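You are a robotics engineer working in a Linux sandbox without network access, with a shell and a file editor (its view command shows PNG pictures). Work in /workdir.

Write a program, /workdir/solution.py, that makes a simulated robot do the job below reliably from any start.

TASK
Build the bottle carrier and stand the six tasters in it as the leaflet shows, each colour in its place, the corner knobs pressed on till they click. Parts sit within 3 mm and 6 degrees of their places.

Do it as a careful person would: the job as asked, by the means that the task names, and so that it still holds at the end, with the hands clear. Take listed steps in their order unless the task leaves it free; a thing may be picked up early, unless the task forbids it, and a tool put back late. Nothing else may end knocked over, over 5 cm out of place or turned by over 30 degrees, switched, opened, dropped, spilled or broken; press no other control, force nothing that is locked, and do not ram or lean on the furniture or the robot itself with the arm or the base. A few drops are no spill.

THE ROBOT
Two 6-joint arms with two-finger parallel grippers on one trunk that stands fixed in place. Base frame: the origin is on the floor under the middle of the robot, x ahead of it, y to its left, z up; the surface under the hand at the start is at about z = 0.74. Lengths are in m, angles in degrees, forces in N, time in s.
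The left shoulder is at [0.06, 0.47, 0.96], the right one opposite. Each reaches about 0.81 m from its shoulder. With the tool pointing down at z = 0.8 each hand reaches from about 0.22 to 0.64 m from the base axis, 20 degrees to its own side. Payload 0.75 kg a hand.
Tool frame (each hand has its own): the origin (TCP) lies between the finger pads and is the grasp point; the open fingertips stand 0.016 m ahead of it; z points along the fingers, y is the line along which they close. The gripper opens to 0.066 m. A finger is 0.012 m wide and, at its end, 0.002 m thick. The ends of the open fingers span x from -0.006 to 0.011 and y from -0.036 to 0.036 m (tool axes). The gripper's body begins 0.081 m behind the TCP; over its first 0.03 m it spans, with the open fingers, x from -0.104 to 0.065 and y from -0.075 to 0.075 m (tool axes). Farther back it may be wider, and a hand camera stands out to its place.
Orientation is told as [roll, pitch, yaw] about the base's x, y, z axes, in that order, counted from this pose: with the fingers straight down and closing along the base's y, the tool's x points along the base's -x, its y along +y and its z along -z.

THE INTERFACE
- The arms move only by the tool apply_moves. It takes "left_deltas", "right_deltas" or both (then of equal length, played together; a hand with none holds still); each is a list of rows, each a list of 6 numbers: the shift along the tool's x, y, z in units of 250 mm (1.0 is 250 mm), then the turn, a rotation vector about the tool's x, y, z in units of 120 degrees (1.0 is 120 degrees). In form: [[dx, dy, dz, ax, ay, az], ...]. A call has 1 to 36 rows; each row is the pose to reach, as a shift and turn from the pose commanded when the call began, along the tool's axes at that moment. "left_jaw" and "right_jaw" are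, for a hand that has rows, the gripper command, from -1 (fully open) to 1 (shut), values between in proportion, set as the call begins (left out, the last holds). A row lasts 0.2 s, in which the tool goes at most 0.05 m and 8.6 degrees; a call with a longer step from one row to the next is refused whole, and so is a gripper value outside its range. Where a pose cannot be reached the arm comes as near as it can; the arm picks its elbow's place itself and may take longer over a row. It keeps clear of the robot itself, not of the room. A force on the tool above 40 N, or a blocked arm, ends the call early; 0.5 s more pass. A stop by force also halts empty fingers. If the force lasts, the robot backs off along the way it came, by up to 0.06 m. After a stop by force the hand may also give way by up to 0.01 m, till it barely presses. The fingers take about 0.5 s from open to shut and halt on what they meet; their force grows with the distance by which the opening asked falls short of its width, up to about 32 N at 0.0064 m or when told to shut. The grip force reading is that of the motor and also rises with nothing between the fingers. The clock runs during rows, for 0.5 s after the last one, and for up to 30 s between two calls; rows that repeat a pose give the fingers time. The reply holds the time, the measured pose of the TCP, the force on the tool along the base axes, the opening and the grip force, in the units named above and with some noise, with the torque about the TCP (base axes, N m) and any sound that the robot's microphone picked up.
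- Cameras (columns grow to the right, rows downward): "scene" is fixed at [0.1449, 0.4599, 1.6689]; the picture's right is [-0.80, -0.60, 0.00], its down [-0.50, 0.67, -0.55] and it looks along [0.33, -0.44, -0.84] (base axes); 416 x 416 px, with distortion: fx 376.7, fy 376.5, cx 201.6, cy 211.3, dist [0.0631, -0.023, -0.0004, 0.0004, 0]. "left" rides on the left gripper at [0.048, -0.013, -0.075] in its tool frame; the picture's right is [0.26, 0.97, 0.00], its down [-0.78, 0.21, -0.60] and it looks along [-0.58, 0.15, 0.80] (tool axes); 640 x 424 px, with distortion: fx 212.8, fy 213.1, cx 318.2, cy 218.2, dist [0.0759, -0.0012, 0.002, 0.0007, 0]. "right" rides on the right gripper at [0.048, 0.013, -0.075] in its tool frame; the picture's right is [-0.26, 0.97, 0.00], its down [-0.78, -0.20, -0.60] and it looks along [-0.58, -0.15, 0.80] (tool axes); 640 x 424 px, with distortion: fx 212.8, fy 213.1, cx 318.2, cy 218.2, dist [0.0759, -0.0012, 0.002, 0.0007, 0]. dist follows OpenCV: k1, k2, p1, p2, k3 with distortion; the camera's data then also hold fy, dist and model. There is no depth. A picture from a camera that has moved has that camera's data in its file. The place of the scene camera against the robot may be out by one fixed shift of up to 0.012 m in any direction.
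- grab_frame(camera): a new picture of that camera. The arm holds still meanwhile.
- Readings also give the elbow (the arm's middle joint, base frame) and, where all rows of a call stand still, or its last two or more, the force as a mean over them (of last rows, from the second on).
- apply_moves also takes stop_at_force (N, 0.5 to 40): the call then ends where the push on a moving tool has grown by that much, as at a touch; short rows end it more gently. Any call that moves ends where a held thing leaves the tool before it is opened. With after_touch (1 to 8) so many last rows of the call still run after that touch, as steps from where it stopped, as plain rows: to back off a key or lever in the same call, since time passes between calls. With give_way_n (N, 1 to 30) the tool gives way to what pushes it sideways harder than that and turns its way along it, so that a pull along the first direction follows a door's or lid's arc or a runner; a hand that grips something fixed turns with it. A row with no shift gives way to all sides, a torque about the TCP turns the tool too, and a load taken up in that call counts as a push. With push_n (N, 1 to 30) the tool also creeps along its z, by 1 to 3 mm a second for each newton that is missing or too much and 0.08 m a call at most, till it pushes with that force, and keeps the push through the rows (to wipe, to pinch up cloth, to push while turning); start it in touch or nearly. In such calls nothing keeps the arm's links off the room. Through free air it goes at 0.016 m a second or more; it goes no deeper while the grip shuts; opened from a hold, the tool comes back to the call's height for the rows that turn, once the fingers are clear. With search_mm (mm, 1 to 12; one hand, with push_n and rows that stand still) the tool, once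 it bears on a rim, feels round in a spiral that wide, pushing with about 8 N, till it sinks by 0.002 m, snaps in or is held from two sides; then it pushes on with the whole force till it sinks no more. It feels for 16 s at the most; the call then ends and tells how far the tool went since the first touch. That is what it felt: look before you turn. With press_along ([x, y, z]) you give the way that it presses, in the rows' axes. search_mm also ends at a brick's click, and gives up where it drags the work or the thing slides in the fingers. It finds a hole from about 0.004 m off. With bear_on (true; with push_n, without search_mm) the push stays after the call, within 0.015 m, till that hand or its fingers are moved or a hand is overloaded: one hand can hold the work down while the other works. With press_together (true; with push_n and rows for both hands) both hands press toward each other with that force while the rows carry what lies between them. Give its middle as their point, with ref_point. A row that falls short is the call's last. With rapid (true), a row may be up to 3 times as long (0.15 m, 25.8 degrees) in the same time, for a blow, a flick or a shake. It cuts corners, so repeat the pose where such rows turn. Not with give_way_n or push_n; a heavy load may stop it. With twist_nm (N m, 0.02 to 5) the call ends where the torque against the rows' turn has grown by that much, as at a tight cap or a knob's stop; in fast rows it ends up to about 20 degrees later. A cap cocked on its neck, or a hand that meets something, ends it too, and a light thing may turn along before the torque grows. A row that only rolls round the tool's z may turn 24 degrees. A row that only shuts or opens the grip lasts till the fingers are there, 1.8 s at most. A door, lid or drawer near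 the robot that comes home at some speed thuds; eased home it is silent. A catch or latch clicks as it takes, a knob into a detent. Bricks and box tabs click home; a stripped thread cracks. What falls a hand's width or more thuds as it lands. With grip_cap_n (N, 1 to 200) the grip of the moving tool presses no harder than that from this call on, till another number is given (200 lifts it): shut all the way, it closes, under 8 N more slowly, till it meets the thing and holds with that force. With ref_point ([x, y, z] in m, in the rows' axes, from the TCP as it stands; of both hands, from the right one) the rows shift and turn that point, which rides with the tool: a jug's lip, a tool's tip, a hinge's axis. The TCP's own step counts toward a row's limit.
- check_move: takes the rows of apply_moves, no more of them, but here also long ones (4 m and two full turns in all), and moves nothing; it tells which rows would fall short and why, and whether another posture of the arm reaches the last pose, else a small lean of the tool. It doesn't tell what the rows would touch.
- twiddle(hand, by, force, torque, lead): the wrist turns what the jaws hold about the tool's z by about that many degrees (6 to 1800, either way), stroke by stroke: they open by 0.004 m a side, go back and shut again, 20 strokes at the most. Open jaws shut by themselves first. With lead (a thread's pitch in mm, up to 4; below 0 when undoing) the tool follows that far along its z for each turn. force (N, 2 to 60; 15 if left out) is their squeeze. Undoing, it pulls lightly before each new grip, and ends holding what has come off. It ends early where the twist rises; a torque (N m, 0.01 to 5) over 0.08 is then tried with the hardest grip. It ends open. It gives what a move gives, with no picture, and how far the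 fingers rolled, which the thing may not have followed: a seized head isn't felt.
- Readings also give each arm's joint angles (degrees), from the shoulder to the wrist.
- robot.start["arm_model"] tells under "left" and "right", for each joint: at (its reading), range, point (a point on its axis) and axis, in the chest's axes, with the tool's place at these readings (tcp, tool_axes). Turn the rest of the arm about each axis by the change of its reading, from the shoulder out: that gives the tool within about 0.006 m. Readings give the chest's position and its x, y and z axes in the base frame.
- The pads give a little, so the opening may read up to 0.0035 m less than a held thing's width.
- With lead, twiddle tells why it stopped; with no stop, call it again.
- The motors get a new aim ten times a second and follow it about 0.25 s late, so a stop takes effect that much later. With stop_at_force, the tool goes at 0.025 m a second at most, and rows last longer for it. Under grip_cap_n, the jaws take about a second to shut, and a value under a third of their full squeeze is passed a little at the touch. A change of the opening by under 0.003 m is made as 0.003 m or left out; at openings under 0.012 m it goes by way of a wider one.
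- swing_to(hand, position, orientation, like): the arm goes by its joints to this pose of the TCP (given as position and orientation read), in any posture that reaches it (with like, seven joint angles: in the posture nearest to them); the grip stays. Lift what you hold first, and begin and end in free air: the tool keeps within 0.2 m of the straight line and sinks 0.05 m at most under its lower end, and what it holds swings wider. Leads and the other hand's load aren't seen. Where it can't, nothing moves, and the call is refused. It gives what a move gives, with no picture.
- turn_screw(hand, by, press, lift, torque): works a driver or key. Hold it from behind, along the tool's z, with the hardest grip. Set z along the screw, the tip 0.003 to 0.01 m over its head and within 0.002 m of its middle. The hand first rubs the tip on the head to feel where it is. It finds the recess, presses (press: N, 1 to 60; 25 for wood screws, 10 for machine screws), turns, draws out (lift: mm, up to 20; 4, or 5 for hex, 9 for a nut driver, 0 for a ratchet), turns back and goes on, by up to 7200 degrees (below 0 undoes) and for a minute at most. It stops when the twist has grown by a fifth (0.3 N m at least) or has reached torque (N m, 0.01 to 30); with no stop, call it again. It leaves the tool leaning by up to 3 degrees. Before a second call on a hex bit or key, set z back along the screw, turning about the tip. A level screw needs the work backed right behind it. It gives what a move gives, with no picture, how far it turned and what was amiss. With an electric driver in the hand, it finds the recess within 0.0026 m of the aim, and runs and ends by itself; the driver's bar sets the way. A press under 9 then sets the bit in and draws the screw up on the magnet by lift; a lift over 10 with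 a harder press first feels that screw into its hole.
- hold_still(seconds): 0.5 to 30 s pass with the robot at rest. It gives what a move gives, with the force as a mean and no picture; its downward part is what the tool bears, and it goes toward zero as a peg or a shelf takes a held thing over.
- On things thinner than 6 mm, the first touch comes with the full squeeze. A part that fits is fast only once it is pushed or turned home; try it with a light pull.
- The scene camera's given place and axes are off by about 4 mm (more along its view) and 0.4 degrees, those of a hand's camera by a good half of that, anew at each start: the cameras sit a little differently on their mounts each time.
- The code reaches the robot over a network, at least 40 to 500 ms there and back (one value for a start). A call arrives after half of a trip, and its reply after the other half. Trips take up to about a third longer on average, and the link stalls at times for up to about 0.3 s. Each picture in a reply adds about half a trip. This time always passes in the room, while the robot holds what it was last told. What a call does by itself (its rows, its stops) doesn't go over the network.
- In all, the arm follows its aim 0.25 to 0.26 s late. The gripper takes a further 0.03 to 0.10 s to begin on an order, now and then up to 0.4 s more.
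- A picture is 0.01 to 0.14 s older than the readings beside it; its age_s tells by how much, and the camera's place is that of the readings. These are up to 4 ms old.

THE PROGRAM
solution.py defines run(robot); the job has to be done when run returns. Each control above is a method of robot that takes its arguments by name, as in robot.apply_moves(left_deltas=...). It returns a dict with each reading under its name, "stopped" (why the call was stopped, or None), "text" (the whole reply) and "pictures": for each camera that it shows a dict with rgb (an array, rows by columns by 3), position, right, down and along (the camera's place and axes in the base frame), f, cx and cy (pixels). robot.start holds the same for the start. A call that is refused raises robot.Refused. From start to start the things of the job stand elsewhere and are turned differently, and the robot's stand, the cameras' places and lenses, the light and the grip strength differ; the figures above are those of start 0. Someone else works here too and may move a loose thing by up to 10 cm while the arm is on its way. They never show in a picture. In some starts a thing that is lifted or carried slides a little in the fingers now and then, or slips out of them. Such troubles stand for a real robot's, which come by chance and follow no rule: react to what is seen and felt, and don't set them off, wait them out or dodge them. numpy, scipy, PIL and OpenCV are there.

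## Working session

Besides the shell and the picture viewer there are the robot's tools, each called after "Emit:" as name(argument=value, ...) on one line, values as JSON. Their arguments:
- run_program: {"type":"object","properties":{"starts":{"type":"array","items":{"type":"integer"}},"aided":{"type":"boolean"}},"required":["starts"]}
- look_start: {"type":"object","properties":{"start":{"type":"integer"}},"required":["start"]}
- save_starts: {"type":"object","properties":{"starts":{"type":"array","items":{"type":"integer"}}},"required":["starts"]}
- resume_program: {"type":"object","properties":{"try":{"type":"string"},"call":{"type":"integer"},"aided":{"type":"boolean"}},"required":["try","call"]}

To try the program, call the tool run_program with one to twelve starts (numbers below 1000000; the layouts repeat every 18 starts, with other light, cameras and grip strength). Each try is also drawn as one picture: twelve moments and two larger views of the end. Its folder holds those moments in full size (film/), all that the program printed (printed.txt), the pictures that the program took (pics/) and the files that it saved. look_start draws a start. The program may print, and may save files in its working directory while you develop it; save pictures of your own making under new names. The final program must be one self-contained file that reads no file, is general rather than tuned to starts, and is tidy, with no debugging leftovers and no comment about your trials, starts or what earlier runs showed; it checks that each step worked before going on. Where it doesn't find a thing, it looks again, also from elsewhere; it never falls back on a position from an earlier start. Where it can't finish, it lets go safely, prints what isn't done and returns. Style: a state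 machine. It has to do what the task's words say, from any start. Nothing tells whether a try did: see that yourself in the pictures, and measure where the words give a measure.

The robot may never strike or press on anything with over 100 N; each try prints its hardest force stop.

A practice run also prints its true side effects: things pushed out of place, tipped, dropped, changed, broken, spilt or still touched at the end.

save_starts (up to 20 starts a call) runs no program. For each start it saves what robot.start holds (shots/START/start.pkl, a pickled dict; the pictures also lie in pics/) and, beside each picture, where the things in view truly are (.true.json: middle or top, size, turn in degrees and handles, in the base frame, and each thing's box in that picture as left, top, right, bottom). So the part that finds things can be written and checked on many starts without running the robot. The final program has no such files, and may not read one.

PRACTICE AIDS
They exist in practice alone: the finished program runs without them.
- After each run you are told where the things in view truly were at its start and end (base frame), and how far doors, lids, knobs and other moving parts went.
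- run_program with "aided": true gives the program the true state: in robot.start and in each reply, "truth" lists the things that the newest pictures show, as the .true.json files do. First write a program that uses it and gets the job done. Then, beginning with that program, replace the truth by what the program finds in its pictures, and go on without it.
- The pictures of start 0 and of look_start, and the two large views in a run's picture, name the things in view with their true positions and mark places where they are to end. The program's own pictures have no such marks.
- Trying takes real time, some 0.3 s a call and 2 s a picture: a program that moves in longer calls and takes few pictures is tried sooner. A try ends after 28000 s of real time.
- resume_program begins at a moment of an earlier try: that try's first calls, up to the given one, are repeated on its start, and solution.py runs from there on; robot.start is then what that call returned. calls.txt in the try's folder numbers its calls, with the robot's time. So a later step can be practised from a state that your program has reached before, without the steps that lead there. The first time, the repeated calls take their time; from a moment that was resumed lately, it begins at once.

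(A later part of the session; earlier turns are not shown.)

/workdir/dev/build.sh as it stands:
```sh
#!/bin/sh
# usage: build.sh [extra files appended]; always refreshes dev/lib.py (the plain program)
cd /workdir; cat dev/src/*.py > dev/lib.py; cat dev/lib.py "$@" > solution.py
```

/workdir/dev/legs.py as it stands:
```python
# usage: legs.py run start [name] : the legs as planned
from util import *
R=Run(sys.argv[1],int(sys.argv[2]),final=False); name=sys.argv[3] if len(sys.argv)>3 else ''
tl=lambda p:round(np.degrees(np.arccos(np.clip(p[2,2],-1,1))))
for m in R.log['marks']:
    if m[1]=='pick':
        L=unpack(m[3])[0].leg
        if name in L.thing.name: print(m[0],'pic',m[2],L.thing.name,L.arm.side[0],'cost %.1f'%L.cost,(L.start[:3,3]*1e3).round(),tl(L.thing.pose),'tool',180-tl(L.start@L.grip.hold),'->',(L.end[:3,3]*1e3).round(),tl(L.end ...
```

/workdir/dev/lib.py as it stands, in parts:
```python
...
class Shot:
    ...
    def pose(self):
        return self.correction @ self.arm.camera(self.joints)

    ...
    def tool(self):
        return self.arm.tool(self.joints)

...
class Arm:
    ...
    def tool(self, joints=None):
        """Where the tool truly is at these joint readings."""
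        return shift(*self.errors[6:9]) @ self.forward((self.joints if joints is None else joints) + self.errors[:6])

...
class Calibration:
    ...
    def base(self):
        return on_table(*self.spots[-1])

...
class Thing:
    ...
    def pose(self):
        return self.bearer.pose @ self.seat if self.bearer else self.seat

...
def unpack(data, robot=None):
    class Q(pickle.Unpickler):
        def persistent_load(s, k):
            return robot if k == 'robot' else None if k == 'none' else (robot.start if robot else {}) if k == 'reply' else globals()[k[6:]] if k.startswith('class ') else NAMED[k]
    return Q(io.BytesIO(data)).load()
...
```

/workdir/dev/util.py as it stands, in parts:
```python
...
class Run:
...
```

View /workdir/runs/049_start104/film.png

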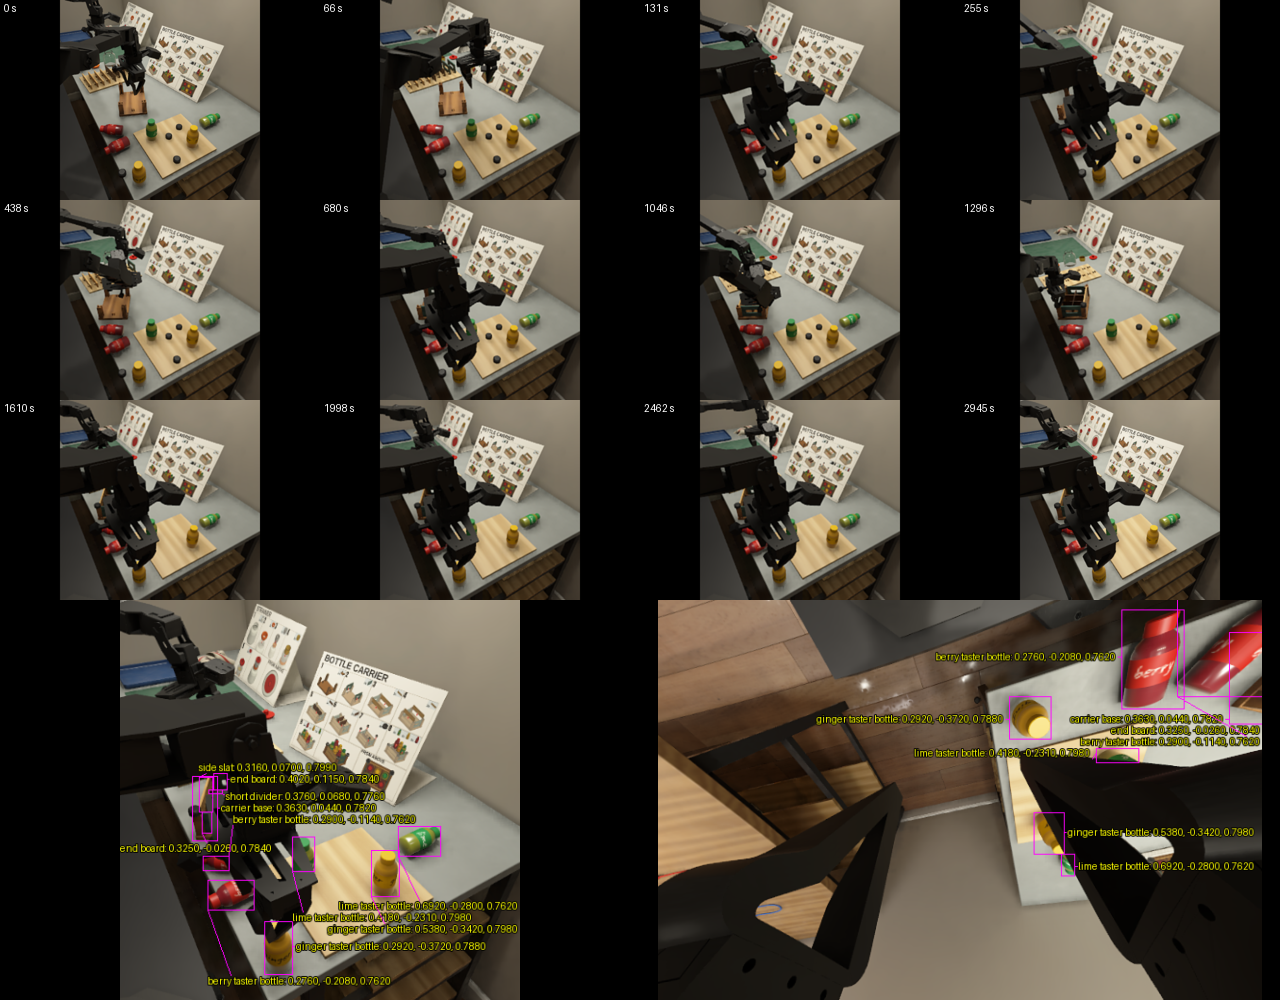

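```bash
cd /workdir; cat dev/src/70_planning.py
```

```text
# ---------------------------------------------------------------- what is where, and how to handle it

Grip = namedtuple("Grip", "hold width cost")
Hold = namedtuple("Hold", "cost tool")
Leg = namedtuple("Leg", "cost thing arm grip start end place")
Fitting = namedtuple("Fitting", "rim lift tolerance proud drop")
Place = namedtuple("Place", "step name x y z yaw")
DRAG_OPENING = 0.044
ELBOW_ROOM = Lathe([(100, -100, 0), (100, 100, 0)])
# What goes where on the base's floor (mm and degrees), by the steps of the leaflet.
PLACES = ([Place(2, "end board", x, 0, 30, 90) for x in (-80.7, 80.7)]
          + [Place(step, "slat", 0, y, z, 0) for step, z in ((3, 15), (4, 45)) for y in (54.2, -54.2)]
          + [Place(5, "long divider", 0, 0, 22, 0)]
          + [Place(6, "short divider", x, 0, 22, 90) for x in (-26.25, 26.25)]
          + [Place(7, "knob", x, y, 68.5, 0) for x in (-83.5, 83.5) for y in (57, -57)]
          + [Place(step, f"{colour} bottle", side * x, side * 26.25, 48, 0) for step, side in ((8, 1), (9, -1))
             for x, colour in ((-52.5, "red"), (0, "yellow"), (52.5, "green"))])


def seat_of(place):
    return shift(place.x * MM, place.y * MM, FLOOR + place.z * MM) @ turn(Z, place.yaw * DEG)


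class Thing:
    """Something on the table; seat is its pose on its bearer, the rack or the base, if it has one.

    A board's slot is the seat that it first had in the rack.
    """

    def __init__(self, name, pose, bearer=None):
        self.name, self.shape = name, SHAPES[name]
        self.bearer, self.seat, self.slot, self.place, self.placings = bearer, pose, pose, None, 0

    @property
    def pose(self):
        return self.bearer.pose @ self.seat if self.bearer else self.seat

    def put(self, pose, bearer=None, place=None):
        self.bearer, self.seat, self.place = bearer, inverse(bearer.pose) @ pose if bearer else pose, place


def fitting_of(shape):
    """At what height a thing meets its place, from how far above that it is aimed and how well,
    how far it stays above its seat unless it is pressed, and from how far above its seat it may be let go."""
    if shape is KNOB:
        return Fitting(POST_TOP + PEG.half[Z], 6 * MM, spread((0.5, 0.5, 99), (2, 2, 99)), 2 * MM, 4.5 * MM)
    if shape is BOTTLE:
        return Fitting(POST_TOP, 15 * MM, spread((0.7, 0.7, 99), (1.5, 1.5, 99)), 0, 5.5 * MM)
    return Fitting(POST_TOP, 14 * MM, spread((0.45, 0.5, 99), (1.5, 1, 0.5 * MM / shape.half[X] / DEG)), 0, 2.5 * MM)


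def grip_at(x, z, tilt, width, cost):
    """The pads at this point of a thing, closing along its y; x, z and width in mm, tilt in degrees."""
    return Grip(shift(x * MM, 0, z * MM) @ turn(Y, tilt * DEG) @ DOWN @ inverse(PAD), width * MM, cost)


def grips_of(shape):
    if shape is KNOB:
        return ([grip_at(0, 1.5, tilt, 28, 0) for tilt in range(-120, 121, 8)]
                + [grip_at(0, -2.5, tilt, 28, 0) for tilt in (*range(124, 148, 4), *range(-124, -148, -4))])
    if shape is BOTTLE:
        return ([grip_at(0, 41.5, tilt, 26.6, 0) for tilt in range(-56, 57, 8)]
                + [grip_at(0, 4, side * tilt, 44, 0) for tilt in range(48, 130, 9) for side in (-1, 1)])
    # Long boards are held off their middle, so that the camera sees one end, and clear of any slot.
    nearest = {SLAT: 22, LONG_DIVIDER: 37}.get(shape, 1)
    return [grip_at(-nearest - more, shape.half[Z] / MM - 13.5, tilt, 2 * shape.half[Y] / MM,
                    (tilt / 12) ** 2 + (more / 20) ** 2)
            for more in (0, 10, 18) for tilt in (0, -6, 6, -12, 12, -20, 20)]


def levelled(pose):
    """A round thing's pose, turned about its axis so that its y is level."""
    axis = pose[:3, 2]
    return frame(position=pose[:3, 3]) @ turn(Z, np.arctan2(axis[Y], axis[X])) @ turn(Y, np.arccos(min(axis[Z], 1)))


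def stances(shape, pose, leaning):
    """Poses in which the thing may be taken to be when it is gripped, and what each costs.

    With leaning, a board may be pushed over a little in the rack, and a knob may be let go aslant to drop flat.
    """
    if shape in BOARDS:
        leans = span(12 * DEG * leaning, 2 * DEG)
        poses = pose @ shift(z=-shape.half[Z]) @ turn(X, leans) @ shift(z=shape.half[Z])
        return np.vstack([poses, poses @ turn(Z, np.pi)]), np.tile((leans / (3 * DEG)) ** 2, 2)
    if upright(pose) or upright(pose @ DOWN):
        leans = np.repeat(span(30 * DEG * leaning, 30 * DEG), 24)
        yaws = np.arange(len(leans)) * 15 * DEG
        rise = shape.half[X] * np.abs(np.sin(leans)) + shape.half[Z] * (np.cos(leans) - 1)
        turned = turn(Z, yaws) @ turn(Y, leans + np.pi * (pose[Z, Z] < 0))
        return frame(position=pose[:3, 3]) @ shift(z=rise) @ turned, 3.0 * (leans != 0)
    angles = span(20 * DEG, 10 * DEG)
    return levelled(pose) @ turn(Z, np.r_[angles, angles + np.pi]), np.tile((angles / (10 * DEG)) ** 2, 2)


def opening_for(grip):
    return grip.width + 13 * MM


class Scene:
    """The things on the table, and the room they leave to the hands."""

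    def __init__(self):
        self.base, self.rack, self.tray = self.things = [Thing(name, None) for name in ("base", "rack", "tray")]
        self.things += [Thing(name, seat, self.rack) for name, seat in RACKED]
        self.outline, self.failed = None, []

    def others(self, *but):
        return [(thing.shape, thing.pose) for thing in self.things if thing not in but]

    def set_free(self, thing, pose):
        """The thing stands by itself near the pose, at the height at which it touches what is under it."""
        height = hover(thing.shape, pose, [(slab.shape, slab.pose) for slab in self.things[:3]])
        thing.put(shift(z=-height) @ pose if abs(height) < 8 * MM else pose)

    def load_of(self, bearer):
        return [thing for thing in self.things if thing.bearer is bearer]

    def laden(self, bearer, but=None):
        """The bearer with what is on it, as one shape."""
        load = [(thing.shape, thing.seat) for thing in self.load_of(bearer) if thing is not but]
        return Group([(bearer.shape, np.eye(4)), *load])

    @property
    def loose(self):
        """The parts that are not in their places."""
        return [thing for thing in self.things[3:] if not thing.place]

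    @property
    def vacant(self):
        return [place for place in PLACES if all(thing.place != place for thing in self.things)]

    def lacking(self, shape):
        """How many parts of this shape aren't known to be anywhere."""
        return sum(SHAPES[place.name] is shape for place in PLACES) - sum(thing.shape is shape for thing in self.things)

    @staticmethod
    def clearance(points, solids, most=0.03):
        flat = points.reshape(-1, 3)
        nearest = np.full(len(flat), most)
        low = np.flatnonzero(flat[:, Z] < OVERHEAD)
        for shape, pose in solids:
            near = low[np.linalg.norm(flat[low] - pose[:3, 3], axis=1) < shape.radius + most]
            nearest[near] = np.minimum(nearest[near], shape.clearance(carry(inverse(pose), flat[near])))
        return nearest.reshape(points.shape[:-1])

    def room(self, points, solids, farthest):
        """How far the points keep from the solids, the table, the robot, the leaflet and the things beyond the rack."""
        height = points[..., Z] - TABLE
        leaflet = max(0.63, farthest + 0.015) + 0.55 * height - points[..., X]
        aside = self.rack.pose[:3, X] * np.sign(self.rack.pose[Y, X])
        beyond = np.maximum(height - 0.12, RACK.half[X] + 0.015 - (points - self.rack.pose[:3, 3]) @ aside)
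        robot = points[..., X] - 0.17 + np.maximum(height - 0.27, 0)
        return np.minimum.reduce([self.clearance(points, solids), height, robot, leaflet, beyond]).min(-1)

    def holds(self, arm, thing, pose, grips, place, leaning):
        """For each grip, the best way to have the thing in it at the pose, with a straight way up out of its place.

        At a spot where the thing is yet to be set down, that should hold even if it lands a little off.
        """
        fitting = fitting_of(thing.shape)
        straight = fitting.rim + fitting.lift + thing.shape.half[Z] + TABLE - pose[Z, 3] if place else 0.015
        risk = 12 * (not place and distance(pose, thing.pose) > 0)
        astray = shift(*8 * MM * unit(pose[:3, 3] - arm.shoulder))
        poses, costs = stances(thing.shape, pose, leaning)
        solids, farthest = self.others(thing), carry(pose, thing.shape.skin)[:, X].max()
        holds = []
        for grip in grips:
            tools = poses @ grip.hold
            leeway = np.minimum(arm.leeway(tools), arm.leeway(shift(z=straight) @ tools))
            able = np.flatnonzero((leeway > 0) & (tools[:, Z, Z] < -np.cos((42 if place else 93) * DEG)))
            if not len(able):
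                holds.append(Hold(np.inf, None))
                continue
            hand = hand_points(opening_for(grip))
            lifted = arm.raised(tools[able], np.array([[0], [0.008], [0.022], [0.04], [0.07]]))
            room = self.room(carry(lifted, hand), solids, farthest)
            room[0] = np.minimum(room[0], self.clearance(carry(lifted[0], hand), [(thing.shape, pose)]).min(-1))
            tilt, tight = np.arccos(np.minimum(-tools[able, 2, 2], 1)), room[1:].min(0)
            cost = (costs[able] + (tilt / ((22 if place else 35) * DEG)) ** 2
                    + 3 * np.maximum(1 - leeway[able] / (10 * DEG), 0) ** 2
                    + 4 * np.maximum(1 - tight / (9 * MM), 0) ** 2
                    + risk * ((tight < 5.5 * MM) | (arm.leeway(shift(z=straight) @ astray @ tools[able]) < 0)))
            for tool in self.failed:
                cost += 6 * (np.abs(gap(tool, tools[able]) / spread(15, 20)).max(1) < 1)
            cost[(room[0] < 0.5 * MM) | (tight < 1.5 * MM)] = np.inf
            holds.append(Hold(cost.min(), tools[able[cost.argmin()]]))
        return holds

    def lookout(self, arm, pose, hands):
        """A tool pose from which the arm sees a thing's side, clear of the other hand, given as solids; or None."""
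        yaws, leans, aways = map(np.ravel, np.meshgrid(
            np.arange(0, 360, 10) * DEG, np.arange(36, 70, 6) * DEG, np.arange(0.13, 0.24, 0.02)))
        poses = shift(*pose[:2, 3], TABLE + POST_TOP) @ turn(Z, yaws) @ turn(Y, -leans) @ DOWN @ shift(z=-aways)
        leeway = arm.leeway(poses)
        cost = ((2.2 * np.cos(yaws - heading(pose))) ** 2 + ((leans - 48 * DEG) / (15 * DEG)) ** 2
                + (aways - 0.13) / 0.03 + np.maximum(1 - leeway / (15 * DEG), 0) ** 2)
        hand = hand_points(OPEN)
        for index in np.argsort(cost):
            points = carry(poses[index], hand)
            if leeway[index] > 3 * DEG and points[:, Z].min() > OVERHEAD - 0.01 and self.room(points, [], 0) > 0.01:
                swept = carry(arm.tool(arm.way_to(poses[index])), hand)
                if min(shape.clearance(carry(inverse(tool), swept)).min() for shape, tool in hands) > 0.035:
                    return poses[index]
        return None

    def floor(self, point, margin=0.03):
        """The height of what a thing would stand on there, or None where that isn't level all round."""
        within = (TRAY.half - np.abs(carry(inverse(self.tray.pose), point[None])[0]))[:2].min()
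        if within > margin:
            return TABLE + TRAY.half[Z]
        return TABLE if within < -margin and inside(self.outline, point) > margin + 0.01 else None

    def rests(self, thing, near=None, keep_off=()):
        """Poses, well apart and near a point, in which the thing can be set down with room about it.

        A lying bottle may have to be laid down elsewhere before it can be stood up,
        and a knob that lies upside down has to be stood on its rim on the way.
        """
        shape, solids = thing.shape, self.others(thing, self.tray) + list(keep_off)
        near = near or ((0.45, 0.2) if shape in BOARDS else (0.35, -0.05))
        grid = table_grid(0.015, 0.025, 0.3).reshape(-1, 3)
        room = np.minimum(self.clearance(grid, solids, 0.08), 0.65 - grid[:, X])
        merit = np.where(room > 0.035, room - 0.15 * np.linalg.norm(grid[:, :2] - near, axis=1), -np.inf)
        spots = []
        for point in grid[np.argsort(-merit)[:np.isfinite(merit).sum()]]:
            if all(np.linalg.norm(point - spot) > 0.05 for spot in spots) and self.floor(point):
                spots.append(point)
        spots = [shift(x, y, self.floor(np.array([x, y, z]))) for x, y, z in spots[:16]]
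        if shape in BOARDS:
            poses, turned = [], product(spots[:8], turn(Z, np.arange(6) * 30 * DEG) @ shift(z=shape.half[Z]))
        else:
            poses = [spot @ shift(z=shape.half[Z]) for spot in spots]
            lying = turn(Z, np.arange(8) * 45 * DEG) @ shift(z=shape.half[X]) @ turn(Y, np.pi / 2)
            turned = product(spots[:8], lying) if thing.pose[Z, Z] < 0.5 else ()
            poses += [pose @ DOWN for pose in poses[:5] if thing.pose[Z, Z] < -0.5]
        for spot, stance in turned:
            points = carry(spot @ stance, shape.skin)
            feet = points[points[:, Z] < spot[Z, 3] + 0.8 * MM]
            if (self.clearance(points, solids).min() > 0.015 and points[:, X].max() < 0.63
                    and all(self.floor(foot, 0.012) == spot[Z, 3] for foot in feet)
                    and self.clearance(points + MM * UP, [(TRAY, self.tray.pose)]).min() > 0):
                poses.append(spot @ stance)
        return poses

    def stand(self, arm, board, grip):
        """The tool's pose at which the board, in this grip, stands on the table or else in its slot; or None."""
        holds = [self.holds(arm, board, pose, [grip], None, False)[0] for pose in self.rests(board)]
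        holds = [hold for hold in holds if hold.cost < 3]
        holds = holds or self.holds(arm, board, self.rack.pose @ board.slot, [grip], None, True)
        best = min(holds, key=lambda hold: hold.cost)
        return best.tool if np.isfinite(best.cost) else None

    def route(self, arms, thing, goals, rests=(), held=None):
        """The first leg of the cheapest way to one of the goals, through rests if need be; None if there is none.

        Each goal is a pose with the place that it fills, if any; held is the grip in which the first arm has the thing.
        """
        grips = [held] * bool(held) + grips_of(thing.shape)
        stops = [(pose, None) for pose in (thing.pose, *rests)] + goals

        def holds_at(pose, place, leaning):
            return [self.holds(arm, thing, pose, grips, place, leaning) for arm in arms]

        taking = [holds_at(thing.pose, None, thing.bearer is self.rack)]
        taking += [holds_at(*stop, False) for stop in stops[1:]]
        if held:
            taking[0] = [[Hold(np.inf, None)] * len(grips) for _ in arms]
            taking[0][0][0] = Hold(0, arms[0].tool())
        leaving = [holds_at(pose, place, True) if thing.shape is KNOB and upright(pose) and not place else holds
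                   for (pose, place), holds in zip(stops, taking)]
        first, last = (np.array([[[hold.cost for hold in row] for row in rows] for rows in holds])
                       for holds in (taking, leaving))
        legs = first[:, None] + last[None] + [grip.cost for grip in grips] + 2.5
        if thing.shape is BOTTLE:
            lying = np.array([not upright(pose) for pose, _ in stops])
            by_cap = np.array([grip.width < 0.03 for grip in grips])
            legs += 8 * (lying[:, None] | lying)[:, :, None, None] * by_cap
        to_go = np.where(np.arange(len(stops)) > len(rests), 0, np.inf)
        for _ in range(3):
            to_go = np.minimum(to_go, (legs.min((2, 3)) + to_go).min(1))
        totals = legs[0, 1:] + to_go[1:, None, None]
        if np.isinf(totals.min(initial=np.inf)):
            return None
        end, arm, grip = np.unravel_index(totals.argmin(), totals.shape)
        start, finish = (holds[arm][grip].tool @ inverse(grips[grip].hold) for holds in (taking[0], leaving[end + 1]))
        return Leg(totals.min(), thing, arms[arm], grips[grip], start, finish, stops[end + 1][1])

    def way_aside(self, arms, things, keep_off):
        """A leg that takes the first of the things that can be moved away from the given solids."""
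        for thing in things:
            leg = self.route(arms, thing, [(pose, None) for pose in self.rests(thing, (0.45, -0.4), keep_off)])
            if leg:
                return leg
        return None

    def goals_for(self, thing):
        """Where the thing may go in the leaflet's present step."""
        goals = [(self.base.pose @ seat_of(place), place) for place in self.vacant
                 if place.step == self.vacant[0].step and place.name == thing.name]
        return [(pose, place) for pose, place in goals
                if all(other is thing or distance(other.pose, pose) > 0.02 for other in self.loose)]

    def next_leg(self, arms):
        """The easiest move toward a place of the leaflet's present step, or one that makes room for it; or None."""
        wanted = [thing for thing in self.loose if self.goals_for(thing)]
        wanted = [thing for thing in wanted if thing.bearer is self.base] or wanted
        if not wanted:
            raise Trouble(f"no {self.vacant[0].name} shows")
        for staged, most in ((False, np.inf if wanted[0].shape in BOARDS else 6), (True, np.inf)):
            legs = [self.route(arms, thing, self.goals_for(thing), self.rests(thing) if staged else ())
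                    for thing in wanted]
            legs = [leg for leg in legs if leg and leg.cost < most]
            if legs:
                return min(legs, key=lambda leg: leg.cost)
        for thing in wanted:
            near = [other for other in self.loose
                    if other is not thing and other.shape not in BOARDS and distance(other.pose, thing.pose) < 0.13]
            leg = self.way_aside(arms, sorted(near, key=lambda other: distance(other.pose, thing.pose)),
                                 [(ELBOW_ROOM, frame(position=other.pose[:3, 3])) for other in wanted])
            if leg:
                return leg
        return None

    def way_to_shove(self, arms):
        """A lying bottle, an arm and its tool's poses for pushing it along its axis to where a hand can take it."""
        ways = []
        lying = [thing for thing in self.loose
                 if thing.shape is BOTTLE and abs(thing.pose[Z, Z]) < 0.5 and self.goals_for(thing)]
        for thing, sense, length in product(lying, (-1, 1), (0.04, 0.07, 0.1)):
            way, solids = sense * unit(thing.pose[:3, Z] * [1, 1, 0]), self.others(thing)
            poses = shift(*np.outer(way, np.linspace(0, length, 8))) @ thing.pose
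            points = carry(poses, BOTTLE.skin)
            room = self.clearance(points, solids).min(-1)
            if (room.min() < min(room[0], 0) - 4 * MM or points[-1, :, X].max() > max(0.63, points[0, :, X].max())
                    or inside(self.outline, poses[-1, :3, 3]) < 0.04):
                continue
            taking = min(hold.cost for arm in arms
                         for hold in self.holds(arm, thing, poses[-1], grips_of(BOTTLE), None, False))
            yaws, tilts = map(np.ravel, np.meshgrid(np.arange(0, 360, 15) * DEG, span(45 * DEG, 15 * DEG)))
            start = thing.pose[:3, 3] - (BOTTLE.half[Z] + 0.02) * way - 0.01 * UP
            tools = (shift(*np.outer(way, np.linspace(0, length + 0.015, 5))[..., None]) @ shift(*start)
                     @ turn(Z, yaws) @ turn(Y, tilts) @ DOWN @ inverse(TIP))
            swept = np.vstack([tools, shift(z=0.04) @ tools[[0, -1]], shift(z=0.08) @ tools[[0, -1]]])
            hand = carry(swept, hand_points(0))
            room = np.minimum(self.room(hand, solids, points[0, :, X].max()).min(0),
                              self.clearance(hand[0], [(BOTTLE, thing.pose)]).min(-1))
            for arm in arms:
                cost = taking + length / 0.05 + (tilts / (30 * DEG)) ** 2 + 0.02 / np.maximum(room, MM)
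                cost[(arm.leeway(swept).min(0) < 0) | (room < 3 * MM)] = np.inf
                ways.append((cost.min(), thing, arm, tools[:, cost.argmin()]))
        if np.isinf(min((way[0] for way in ways), default=np.inf)):
            raise Trouble(f"there is no way to bring a {self.vacant[0].name} to its place")
        return min(ways, key=lambda way: way[0])[1:]

    def base_path(self, left, right):
        """Poses along which to draw the base to where both arms can work on it, and the things in its way."""
        here = np.array([*self.base.pose[:2, 3], heading(self.base.pose)])
        goals = np.array([here, *product(np.arange(0.3, 0.56, 0.01), np.arange(-0.1, 0.3, 0.01),
                                         here[2] + span(90 * DEG, 7.5 * DEG))])
        poses = on_table(*goals.T)[:, None]
        hands = poses @ shift(*np.array([(-80.7, 0), (80.7, 0), (0, -54.2), (0, 54.2)]).T * MM, 0.136) @ DOWN
        posts = (poses @ POSTS)[..., :3, 3]
        way = np.linalg.norm((goals - here) * [1, 1, 0.15], axis=1)
        cost = (np.maximum(np.linalg.norm(left.stretch(hands), axis=-1).max(1) - REACH + 0.012, 0) / 0.003
                + np.maximum(np.linalg.norm(posts - right.shoulder, axis=-1).max(1) - 0.6, 0) / 0.025
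                + np.maximum(0.022 - inside(self.outline, posts).min(1), 0) / 0.001 + way / 0.15 + 1.5 * (way > 0))
        rim = BASE.skin[BASE.skin[:, Z] < 0.1 * MM][::2] + 5 * MM * UP
        slabs = [(RACK, self.rack.pose), (TRAY, self.tray.pose)]
        loose = [thing for thing in self.loose if not thing.bearer]
        least = min(0.004, self.clearance(carry(self.base.pose, rim), slabs).min() - MM)
        best = np.inf, self.base.pose[None], []
        for index in np.argsort(cost):
            if cost[index] > best[0]:
                break
            path = on_table(*np.linspace(here, goals[index], 13).T)
            points = carry(path, rim)
            fixed = self.clearance(points, slabs).min(-1)
            total = cost[index] + max(0.012 - fixed[-1], 0) / 0.002
            if fixed.min() > least and total < best[0]:
                rooms = [self.clearance(points + 0.01 * UP, [(thing.shape, thing.pose)]).min(-1) for thing in loose]
                blocking = [thing for thing, room in zip(loose, rooms) if room[-1] < 0.028 or room.min() < 0.004]
                if total + 4 * len(blocking) < best[0]:
                    best = total + 4 * len(blocking), path if index else path[:1], blocking
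        return best[1:]

    def drag_hold(self, arms, path):
        """The arm, and its tool's pose on the base, that are best for drawing the base along the path by a post."""
        grips = np.array([post @ turn(Z, quarter * np.pi / 2) @ grip_at(0, 58, tilt, 20, 0).hold
                          for post, quarter, tilt in product(POSTS, range(4), range(-40, 41, 10))])
        tools = path[:, None] @ grips
        tools = np.vstack([tools, shift(z=0.035) @ tools[[0, -1]]])
        room = self.room(carry(tools, hand_points(DRAG_OPENING)), self.others(self.base), 0.6).min(0)
        cost = (np.arccos(np.minimum(-grips[:, 2, 2], 1)) / (25 * DEG)) ** 2 + np.where(room < 4 * MM, np.inf, 0)
        leeway = np.array([arm.leeway(tools).min(0) for arm in arms])
        cost = np.where(leeway > 0, cost + np.maximum(1 - leeway / (12 * DEG), 0) ** 2, np.inf)
        if np.isinf(cost.min()):
            raise Trouble("no hand can take the base by a post")
        arm, grip = np.unravel_index(cost.argmin(), cost.shape)
        return arms[arm], grips[grip]
```

```bash
cd /workdir; cat dev/src/40_arm.py; cat dev/hook.py
```

```text
# ---------------------------------------------------------------- the arms

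UPPER_ARM, FOREARM, HAND, BEND = np.hypot(0.3, 0.06), 0.3, 0.1997, np.arctan2(0.06, 0.3)
# The joints' ranges: those that plans keep to, and those that no move may leave.
PLANNED = np.array([[-120, -70, 27, -150, 11, -168], [120, 69, 160, 150, 120, 168]]) * DEG
POSSIBLE = np.array([[-170, -100, 14, -172, 4, -174], [170, 70, 172, 172, 125, 174]]) * DEG
STIFFNESS = np.array([87, 258, 240, 45, 94, 17])
OPEN, REACH, OVERHEAD = 0.066, 0.598, TABLE + 0.135
# How far joint offsets, the shoulder's place and the camera's seat may be from what the readings assume.
ERROR_DOUBT = np.r_[np.array([0.7, 0.5, 0.5, 2.5, 2.5, 2.5]) * DEG, np.array([8, 3, 3]) * MM, spread(2.5, 0.25)]


class Arm:
    """One arm: its kinematics, the errors of its readings, and moves that allow for sag and friction."""

    def __init__(self, robot, side):
        self.robot, self.side = robot, side
        self.sign = 1 if side == "left" else -1
        self.shoulder = np.array([0.06, 0.47 * self.sign, 0.96])
        self.seat = shift(47.7 * MM, -12.6 * MM * self.sign, -75.1 * MM) \
            @ turn(Z, (90.04 - 14.82 * self.sign) * DEG) @ turn(X, -36.62 * DEG)
        self.parking = shift(0.24, self.shoulder[Y], 1.04) @ DOWN
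        self.errors = np.zeros(15)
        self.sag_error, self.lag_error, self.droop = np.zeros((3, 6))
        self.camera_offsets, self.highlights = [], [np.percentile(robot.start["pictures"][side]["rgb"], 90)]
        self.aim, self.load, self.clicked = None, [], False
        self.note(robot.start)

    # ---- kinematics

    def forward(self, joints):
        waist, shoulder, elbow, twist, pitch, roll = np.moveaxis(joints, -1, 0)
        return (shift(*self.shoulder) @ turn(Z, waist) @ turn(Y, shoulder + BEND) @ shift(z=UPPER_ARM)
                @ turn(Y, elbow - BEND) @ shift(z=FOREARM) @ turn(Z, twist) @ turn(Y, pitch) @ turn(Z, roll)
                @ shift(z=HAND))

    def backward(self, pose):
        x, y, z = np.moveaxis(pose[..., :3, 3] - HAND * pose[..., :3, 2] - self.shoulder, -1, 0)
        bend = np.arccos(np.clip((x * x + y * y + z * z - UPPER_ARM ** 2 - FOREARM ** 2)
                                 / (2 * UPPER_ARM * FOREARM), -1, 1))
        waist = np.arctan2(y, x)
        lean = np.arctan2(np.hypot(x, y), z) - np.arctan2(FOREARM * np.sin(bend), UPPER_ARM + FOREARM * np.cos(bend))
        rest = inverse(turn(Z, waist) @ turn(Y, lean + bend)) @ pose
        return np.stack([waist, lean - BEND, bend + BEND, np.arctan2(rest[..., 1, 2], rest[..., 0, 2]),
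                         np.arccos(np.clip(rest[..., 2, 2], -1, 1)), np.arctan2(rest[..., 2, 1], -rest[..., 2, 0])], -1)

    def tool(self, joints=None):
        """Where the tool truly is at these joint readings."""
        return shift(*self.errors[6:9]) @ self.forward((self.joints if joints is None else joints) + self.errors[:6])

    @property
    def mount(self):
        return self.seat @ motion(self.errors[9:])

    def camera(self, joints):
        return self.tool(joints) @ self.mount

    def solve(self, pose):
        """The joint readings at which the tool is truly at the pose."""
        return self.backward(shift(*-self.errors[6:9]) @ pose) - self.errors[:6]

    def leeway(self, pose, limits=PLANNED):
        """How far the joints stay from their limits at the pose; below 0 it is out of reach."""
        joints = self.solve(pose)
        return np.minimum(joints - limits[0], limits[1] - joints).min(-1)

    def stretch(self, pose):
        """The way from the shoulder to the wrist at the pose."""
        return pose[..., :3, 3] - HAND * pose[..., :3, 2] - self.shoulder - self.errors[6:9]

    def raised(self, pose, heights):
        """The pose lifted by the heights, and drawn in where the arm is too short for that."""
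        poses = shift(z=heights) @ pose
        way = self.stretch(poses)
        most = np.maximum(REACH, np.linalg.norm(self.stretch(pose), axis=-1)) ** 2 - way[..., Z] ** 2
        keep = np.minimum(np.sqrt(np.maximum(most, 0)) / np.hypot(way[..., X], way[..., Y]), 1)
        return shift((keep - 1) * way[..., X], (keep - 1) * way[..., Y]) @ poses

    def viewpoint(self, point, away, yaw, lean=0, sway=0):
        """A tool pose above everything that points at the point; no farther away or more aslant than it has to be."""
        outward = np.arctan2(*(point - self.shoulder)[1::-1])
        roll = np.clip((yaw - outward + np.pi) % (2 * np.pi) - np.pi, -150 * DEG, 150 * DEG)
        leans, aways = map(np.ravel, np.meshgrid(np.linspace(lean, 60 * DEG, 25), away + np.arange(12) / 100))
        poses = (shift(*point) @ turn(Z, outward) @ turn(Y, -leans) @ turn(X, sway) @ turn(Z, roll) @ DOWN
                 @ shift(z=-aways))
        able = (self.leeway(poses) > 3 * DEG) & (carry(poses, self.points)[..., Z].min(-1) > OVERHEAD - 0.01)
        return poses[able.argmax()] if able.any() else None

    def sag(self, joints):
        """How far the joints hang beyond their aim, and how far friction lets them trail it."""
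        reach = UPPER_ARM * np.sin(joints[1] + BEND) + FOREARM * np.sin(joints[1] + joints[2])
        lever = (turn(Y, joints[1] + joints[2]) @ turn(Z, joints[3]) @ turn(Y, joints[4]))[0, 2]
        return (np.array([0, 2.3 * reach, 0.4, 0, 0.37 * lever, 0]) * DEG + self.sag_error,
                np.array([0.24, 1.5 * reach, 0.33, 0.1, 0.1, 0.27]) * DEG + self.lag_error)

    # ---- readings and pictures

    def listen(self, reply):
        sounds = [line for line in reply.get("text", "").splitlines() if line.startswith("heard")]
        self.clicked |= any("snap" in sound or "click" in sound for sound in sounds)
        return reply

    def note(self, reply):
        self.reply = self.listen(reply)
        turned = Rotation.from_euler("xyz", reply[self.side + "_orientation"], degrees=True).as_matrix()
        self.read = frame(turned, reply[self.side + "_position"]) @ DOWN
        self.joints = self.backward(self.read)
        self.opening = reply[self.side + "_gripper_width"]

    @property
    def gain(self):
        """By how much this camera's pictures are brightened."""
        return float(np.clip(205 / np.median(self.highlights), 1, 4))

    def picture(self):
        picture = self.listen(self.robot.grab_frame(camera=self.side))["pictures"][self.side]
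        self.highlights.append(np.percentile(picture["rgb"], 90))
        axes = Rotation.from_matrix(np.transpose([picture["right"], picture["down"], picture["along"]]))
        read = frame(axes.as_matrix(), picture["position"]) @ inverse(self.seat)
        self.camera_offsets.append(self.read[:3, 3] - read[:3, 3])
        return Shot(self, picture, self.backward(shift(*np.median(self.camera_offsets, axis=0)) @ read))

    # ---- moves

    def swing(self, joints):
        """Goes to the joints in one sweep, which also tells the motors' aim again."""
        self.aim = joints - self.sag(joints)[0]
        pose = self.forward(self.aim)
        angles = Rotation.from_matrix((pose @ DOWN)[:3, :3]).as_euler("xyz", degrees=True)
        posture = np.insert(joints / DEG * [-self.sign, 1, 1, -self.sign, 1, -self.sign], 2, 0)
        self.note(self.robot.swing_to(hand=self.side, position=pose[:3, 3].tolist(),
                                      orientation=angles.tolist(), like=posture.tolist()))

    def send(self, aims, slack=spread(35, 9)):
        """Gives the motors these aims, one row or more for each; slack is how far the tool may stay from them."""
        path = np.array([self.aim, *aims])
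        while True:
            steps = gap(self.forward(path[:-1]), self.forward(path[1:])) / spread(48, 8.3)
            long = np.flatnonzero(np.linalg.norm(steps.reshape(-1, 2, 3), axis=2).max(1) > 1)
            if not len(long):
                break
            path = np.insert(path, long + 1, (path[long] + path[long + 1]) / 2, axis=0)
        for first in range(1, len(path), 36):
            part = path[first:first + 36]
            rows = gap(self.forward(self.aim), self.forward(part)) / spread(250, 120)
            self.note(self.robot.apply_moves(**{self.side + "_deltas": rows.tolist()}))
            self.aim = part[-1]
            short = np.abs(gap(self.forward(self.aim + self.sag(self.aim)[0]), self.read) / slack).max() > 1
            if self.reply["stopped"] or short:
                self.aim = self.joints
                raise Trouble(f"the {self.side} arm didn't get there: {self.reply['stopped'] or 'it fell short'}")

    def follow(self, path, learn=True, droop=0):
        """Goes through the joint readings of the path, then centres the aims in the friction band."""
        aims, last, way = [], self.joints, np.zeros(6)
        for joints in path:
            moving = np.abs(joints - last) > 0.02 * DEG
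            way, last = np.where(moving, np.sign(joints - last), way), np.where(moving, joints, last)
            sag, lag = self.sag(joints)
            aims.append(np.where(way, joints - sag - droop + way * lag, self.aim))
        self.send(aims + 2 * aims[-1:] + [aims[-1] - way * lag])
        if learn:
            miss = np.clip(self.joints - path[-1], -0.5 * DEG, 0.5 * DEG)
            self.sag_error += 0.15 * miss * np.abs(way)
            self.lag_error -= 0.07 * miss * way

    def line(self, goal, pace=0.02, learn=True):
        """Moves the tool straight to the goal, by pace in each row."""
        start = self.tool()
        step = gap(start, goal)
        count = int(max(np.linalg.norm(step[:3]), np.linalg.norm(step[3:]) * 0.2) / pace) + 1
        poses = start @ motion(np.outer(np.arange(1, count + 1) / count, step))
        if self.leeway(poses, POSSIBLE).min() < 0:
            raise Trouble(f"the {self.side} arm can't reach along the line")
        self.follow(self.solve(poses), learn)

    def settle(self, goal, tolerance):
        """Moves straight to the goal, and again while the pads are farther from it than the tolerance."""
        for count in range(4):
            self.line(goal, pace=0.012)
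            miss = distance(self.tool() @ PAD, goal @ PAD)
            if miss > (9 if count else 15) * MM:
                raise Trouble(f"something is in the {self.side} hand's way")
            if miss < tolerance:
                return

    def creep(self, goal):
        """Goes up or down to the goal in short moves, learning how the joints droop; stops if it is held up."""
        rise = (self.tool() - goal)[Z, 3]
        for height in np.linspace(rise, 0, int(abs(rise) / 0.01) + 2)[1:]:
            joints = self.solve(shift(z=height) @ goal)
            self.follow([joints], learn=False, droop=self.droop)
            if (self.tool() - goal)[Z, 3] > height + 8 * MM:
                return
            if height:
                self.droop = np.clip(self.droop + 0.3 * (self.joints - joints), -DEG, DEG)

    @property
    def points(self):
        """Points all over the hand and what it holds, in the tool frame."""
        return np.vstack([hand_points(OPEN), *self.load])

    def way_up(self, pose, pace=0.025):
        """Joint readings that take the hand from the pose to above everything."""
        height = max(OVERHEAD - carry(pose, self.points)[:, Z].min(), 0)
        return self.solve(self.raised(pose, np.linspace(0, height, int(height / pace) + 2)))

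    def way_to(self, goal):
        """Joint readings that take the hand up, over everything and down to the goal."""
        up, down = self.way_up(self.tool()), self.way_up(goal)[::-1]
        count = int(np.abs((down[0] - up[-1]) * [2, 2, 1.6, 1, 1, 0.9]).max() / (6 * DEG)) + 3
        across = up[-1] + np.outer(0.5 - 0.5 * np.cos(np.linspace(0, np.pi, count)), down[0] - up[-1])[1:-1]
        for _ in range(3):
            lowest = carry(self.tool(across), self.points)[..., Z].min(-1)
            across[:, 1] -= np.maximum(OVERHEAD - lowest, 0) / 0.5
        return np.vstack([up[1:], across, down])

    def travel(self, goal):
        self.follow(self.way_to(goal))

    def jaws(self, opening):
        """Opens the fingers to a width or, with 0, grips; returns the opening reached."""
        command = {self.side + "_deltas": [[0] * 6] * 3, self.side + "_jaw": float(1 - 2 * min(opening / OPEN, 1))}
        self.note(self.robot.apply_moves(**command))
        return self.opening

    def touch_down(self):
        """Lowers the hand till it, or what it holds, touches something."""
        depth = carry(self.tool(), self.points)[:, Z].min() - TABLE + 5 * MM
        start = self.forward(self.aim)
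        rows = gap(start, shift(z=-np.linspace(0, depth, 21)[1:]) @ start) / spread(250, 120)
        self.note(self.robot.apply_moves(stop_at_force=8, **{self.side + "_deltas": rows.tolist()}))
        self.aim = self.joints

    def crossing(self, entry, point):
        """How the joints' errors show at a point of the tool, once the shoulder has dipped it to the entry's height.

        Returns the joints at the entry pose, how the point rises with each, and its six errors for each.
        """
        target = self.solve(entry)
        slopes = gap(self.tool(target) @ point, self.tool(target + 1e-4 * np.eye(6)) @ point) / 1e-4
        rise = slopes[:, :3] @ (entry @ point)[Z, :3]
        return target, rise, slopes - np.outer(rise / rise[1], slopes[1])

    def poised(self, entry, point, tolerance):
        target, _, slopes = self.crossing(entry, point)
        return np.linalg.norm((self.joints - target) @ slopes / tolerance) < 1

    def take_aim(self, entry, point, tolerance, lift):
        """Poises the tool over the entry pose, so that a dip of the shoulder alone takes the point through it.

        Only the waist turns smoothly; the other joints move in small jumps, so they are drawn back and set anew
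        till they happen to stop well. tolerance is the error allowed in each of the point's six axes.
        """
        target, rise, slopes = self.crossing(entry, point)
        slopes, joint_axes = slopes / tolerance, np.eye(6)
        above = target + joint_axes[1] * lift / rise[1]
        if np.abs(self.joints - above).max() > 0.6 * DEG:
            self.follow([above + joint_axes[1] * 4 * MM / rise[1], above], learn=False)
        for count in range(12):
            miss = (self.joints - target) @ slopes
            if np.linalg.norm(miss) < 1 + count / 24:
                return
            cures = []
            for joint in (0, 2, 3, 4, 5):
                free = sorted({0, joint})
                step = np.linalg.lstsq(slopes[free].T, -miss, rcond=None)[0] @ joint_axes[free]
                cures.append((np.linalg.norm(miss + step @ slopes) + 0.45 * (joint > 0), joint, step))
            _, joint, step = min(cures, key=lambda cure: cure[0])
            back = joint_axes[joint] * np.sign(rise[joint]) * CHANCE.uniform(0.7, 1.3) * DEG * (joint > 0)
            self.follow([self.joints + step + back, self.joints + step], learn=False)

    def dip(self, depth, point):
        """Lowers a point of the tool by the shoulder alone."""
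        rise = self.crossing(self.tool(), point)[1][1]
        self.follow(self.joints - np.outer(np.linspace(0, depth, 6)[1:] / rise, np.eye(6)[1]), learn=False)

    def press(self, joints, force, point):
        """Has a point of the tool, which bears on something at these joints, push with a force along the base axes."""
        places = (self.tool(joints + 1e-4 * np.vstack([np.zeros(6), np.eye(6)])) @ point)[:, :3, 3]
        torques = (places[1:] - places[0]) @ force / 1e-4
        sag, lag = self.sag(joints)
        aim = joints - sag + torques / STIFFNESS + np.clip(torques / STIFFNESS, -lag, lag)
        self.send([*np.linspace(self.aim, aim, 5)[1:], aim], slack=np.inf)

import resource, pickle, time, traceback, base64, zlib, io, sys
np.set_printoptions(precision=2, suppress=True, linewidth=200)
LOG = {'shots': [], 'marks': [], 'fits': []}
U = np.array([1e3]*3+[57.296]*3)
NAMED = {k: v for k, v in globals().items() if isinstance(v, (Boxes, Lathe))}
_picture = Arm.picture
def picture(self):
    s = _picture(self); s.number = len(LOG['shots'])
    LOG['shots'].append((self.side, s.joints, s.opening, self.errors.copy(), self.reply['t']))
    return s
Arm.picture = picture
class Counted:
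    def __init__(s, robot, n): s.robot, s.n, s.start, s.Refused = robot, n, robot.start, robot.Refused
    def __getattr__(s, name):
        f = getattr(s.robot, name)
        def g(**k):
            s.n += 1; r = f(**k)
            if name == 'grab_frame': LOG.setdefault('truth', []).append(r.get('truth'))
            return r
        return g
class P(pickle.Pickler):
    def persistent_id(s, o):
        if isinstance(o, Counted): return 'robot'
        if isinstance(o, Shot): return 'none'
        if isinstance(o, dict) and 'pictures' in o: return 'reply'
        if isinstance(o, type) and globals().get(o.__name__) is o: return 'class ' + o.__name__
        for k, v in NAMED.items():
            if v is o: return k
def pack(o):
    b = io.BytesIO(); P(b).dump(o); return b.getvalue()
def unpack(data, robot=None):
    class Q(pickle.Unpickler):
        def persistent_load(s, k):
            return robot if k == 'robot' else None if k == 'none' else (robot.start if robot else {}) if k == 'reply' else globals()[k[6:]] if k.startswith('class ') else NAMED[k]
    return Q(io.BytesIO(data)).load()
def dump(job=None):
    if job is not None:
        LOG['errors'] = {a.side: a.errors for a in job.arms}; LOG['spots'] = job.calibration.spots
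    pickle.dump(LOG, open('log.pkl', 'wb'))
def say(*a): LOG.setdefault('said', []).append(' '.join(map(str, a)))
def traced(name, keep):
    f = globals()[name]
    def g(*a, **k):
        r = f(*a, **k); keep(r, *a, **k); return r
    globals()[name] = g
CHECKPOINT = None
def drive(robot, until=lambda job, state: False, on_trouble=None):
    if CHECKPOINT:
        data = zlib.decompress(base64.b64decode(CHECKPOINT)); R = Counted(robot, 0)
        job, name, R.n = unpack(data, R); state = getattr(job, name)
        for k, v in dict(watcher=None, pending=None, unclicked=0, vain_surveys=0).items(): job.__dict__.setdefault(k, v)
    else:
        R = Counted(robot, 0); job = Job(R); state = job.start
    try:
        while state and not until(job, state.__name__):
            LOG['marks'].append((R.n, state.__name__, len(LOG['shots']), pack((job, state.__name__, R.n))))
            say(f'[{R.n} {state.__name__} {job.thing.name + " " + job.arm.side[0] if job.leg else ""} pic{len(LOG["shots"])}]'); LOG.setdefault('cpu', []).append((state.__name__, time.process_time(), resource.getrusage(0).ru_maxrss // 1024, time.time()))
            def traced_state(state=state):
                try: return state()
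                except Trouble as e: say('TROUBLE', state.__name__, e); raise
                except Exception: say('ERROR', traceback.format_exc()[-700:]); raise
            traced_state.__name__ = state.__name__
            was = state.__name__; state = job.step(traced_state)
            if was == 'finish': break
        if state: LOG['marks'].append((R.n, state.__name__, len(LOG['shots']), pack((job, state.__name__, R.n))))
    except Exception:
        say(traceback.format_exc()); print(traceback.format_exc()[-500:])
    dump(job); open('said.txt', 'w').write('\n'.join(LOG.get('said', [])) + '\n')
    return job
def watch(name):
    f = getattr(Job, name)
    def g(job, *a):
        b0, h0, t0 = job.scene.base.pose, job.in_hand, (job.thing.pose if job.leg else None)
        try: r = f(job, *a)
        except Trouble as e: raise
        d = gap(b0, job.scene.base.pose) if name == 'find_carrier' else gap(h0, job.in_hand) if name == 'find_in_hand' else gap(t0, job.thing.pose)
        say(' ', name, f'pic{len(LOG["shots"])-1} {r.score:.2f} {r.count}', (d * U).round(1)); return r
    setattr(Job, name, g)
for n in ('find_again',): watch(n)
def keep(name):
    f = getattr(Job, name)
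    def g(job, *a):
        r = f(job, *a); LOG[name] = float(r.score); return r
    setattr(Job, name, g)
keep('find_carrier'); keep('find_in_hand')
_fit_carrier = Job.fit_carrier
def fit_carrier(job, *a, **k):
    r = _fit_carrier(job, *a, **k); LOG['side'] = (r.score, gap(job.scene.base.pose, r.pose)); return r
Job.fit_carrier = fit_carrier
traced('find_seated', lambda r, shape, seat, *a: say('  seated', f'{r.score:.2f}', (gap(seat, r.pose) * U).round(1)))
traced('find_moved', lambda r, shape, seat, *a: say('  moved', f'{r.score:.2f}', (gap(seat, r.pose) * U).round(1)))
_observe = Job.observe
def observe(job, *m):
    b0, h0, k = job.scene.base.pose, job.in_hand, len(LOG['shots'])
    r = _observe(job, *m); a = job.leg.arm
    e = gap(job.scene.base.pose @ job.goal @ shift(z=-job.thing.shape.half[Z]), a.tool() @ job.foot) * U
    job.side_score = LOG['side']; LOG.setdefault('obs', {})[k] = pack(job)
    say(f'  pic{k} n{a.robot.n}', e.round(1), f"W{LOG['side'][0]:.2f}" if job.watcher else '', f"B{LOG['find_carrier']:.2f}", (gap(b0, job.scene.base.pose) * U)[[0, 1, 5]].round(1), f"H{LOG['find_in_hand']:.2f}", (gap(h0, job.in_hand) * U)[[0, 2, 4]].round(1) if r > 2.5 * MM else '', 'F', a.reply[a.side + '_wrist_force'][2], true_of(job) if LOG['truth'][-1] else '')
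    return r
Job.observe = observe

def true_of(job):
    T = LOG['truth'][-1]; T = T['things'] if isinstance(T, dict) else T
    p = (job.leg.arm.tool() @ job.in_hand if job.in_hand is not None else job.thing.pose)[:3, 3]
    t = min(T, key=lambda t: np.linalg.norm(p - t['centre']))
    return f"T dz{(t['centre'][2]-p[2])*1e3:.0f} t{t['tilt']}" if np.linalg.norm(p - t['centre']) < .02 else ''
def save_said(job): dump(job); open('said.txt', 'w').write('\n'.join(LOG.get('said', [])) + '\n')

_listen = Arm.listen
def listen(a, r):
    for l in r.get('text', '').splitlines():
        if l.startswith('heard'): say('  SOUND', l)
    return _listen(a, r)
Arm.listen = listen
_press = Arm.press
def press(a, q, f, p):
    _press(a, q, f, p); say('  press', -f[2], a.reply[a.side + '_wrist_force'], ((a.tool() @ p - a.tool(q) @ p)[:3, 3] * 1e3).round(1))
Arm.press = press
traced('find_turn', lambda r, shape, seat, *a: say('  turn', (seat[:2, 3] * 1e3).round(), round(r / DEG, 1)))
```

```bash
cd /workdir/dev; ./build.sh >/dev/null; cat hook.py >> lib.py; cat > t_x.py <<'E'
from util import *
R=Run(49,104,final=False)
for m in R.log['marks']:
    if 630<m[0]<700:
        j=unpack(m[3])[0]; print(m[0],m[1],(j.right.tool()[:3,3]*1e3).round(), [((t.pose[:3,3]*1e3).round(),round(t.pose[2,2],2)) for t in j.scene.loose if t.name=='knob'])
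print(j.scene.outline, j.scene.base.pose[:3,3])
E
OMP_NUM_THREADS=1 python t_x.py; python legs.py 49 104 knob
```

```text
633 choose [381.  76. 924.] [(array([ 252., -317.,  748.]), np.float64(1.0))]
633 pick [381.  76. 924.] [(array([ 252., -317.,  748.]), np.float64(1.0))]
644 bring [ 260. -313.  776.] [(array([ 252., -318.,  747.]), np.float64(1.0))]
645 recover [ 260. -312.  890.] [(array([ 252., -318.,  747.]), np.float64(1.0))]
655 survey [ 260. -312.  890.] []
691 take_stock [ 370. -125.  990.] []
696 choose [ 240. -470. 1042.] [(array([743., -80., 754.]), np.float64(-0.04))]
696 shove [ 240. -470. 1042.] [(array([743., -80., 754.]), np.float64(-0.04))]
696 recover [ 240. -470. 1042.] [(array([743., -80., 754.]), np.float64(-0.04))]
[[ 0.8   0.62]
 [ 0.78  0.66]
 [ 0.78  0.66]
 [ 0.25  0.66]
 [ 0.25 -0.39]
 [ 0.3  -0.42]
 [ 0.31 -0.42]
 [ 0.33 -0.42]
 [ 0.8  -0.42]] [0.36 0.05 0.74]
519 pic 198 knob r cost 2.5 [ 444. -375.  758.] 1 tool 0 -> [374. -55. 822.] 0 tool 0 PLACE
556 pic 206 knob r cost 2.5 [ 481. -265.  758.] 1 tool 0 -> [274.  -0. 822.] 0 tool 0 PLACE
589 pic 214 knob r cost 5.7 [ 549. -243.  758.] 2 tool 32 -> [354. 145. 822.] 0 tool 32 PLACE
633 pic 222 knob r cost 6.1 [ 252. -317.  748.] 0 tool 32 -> [454.  90. 822.] 0 tool 32 PLACE
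```

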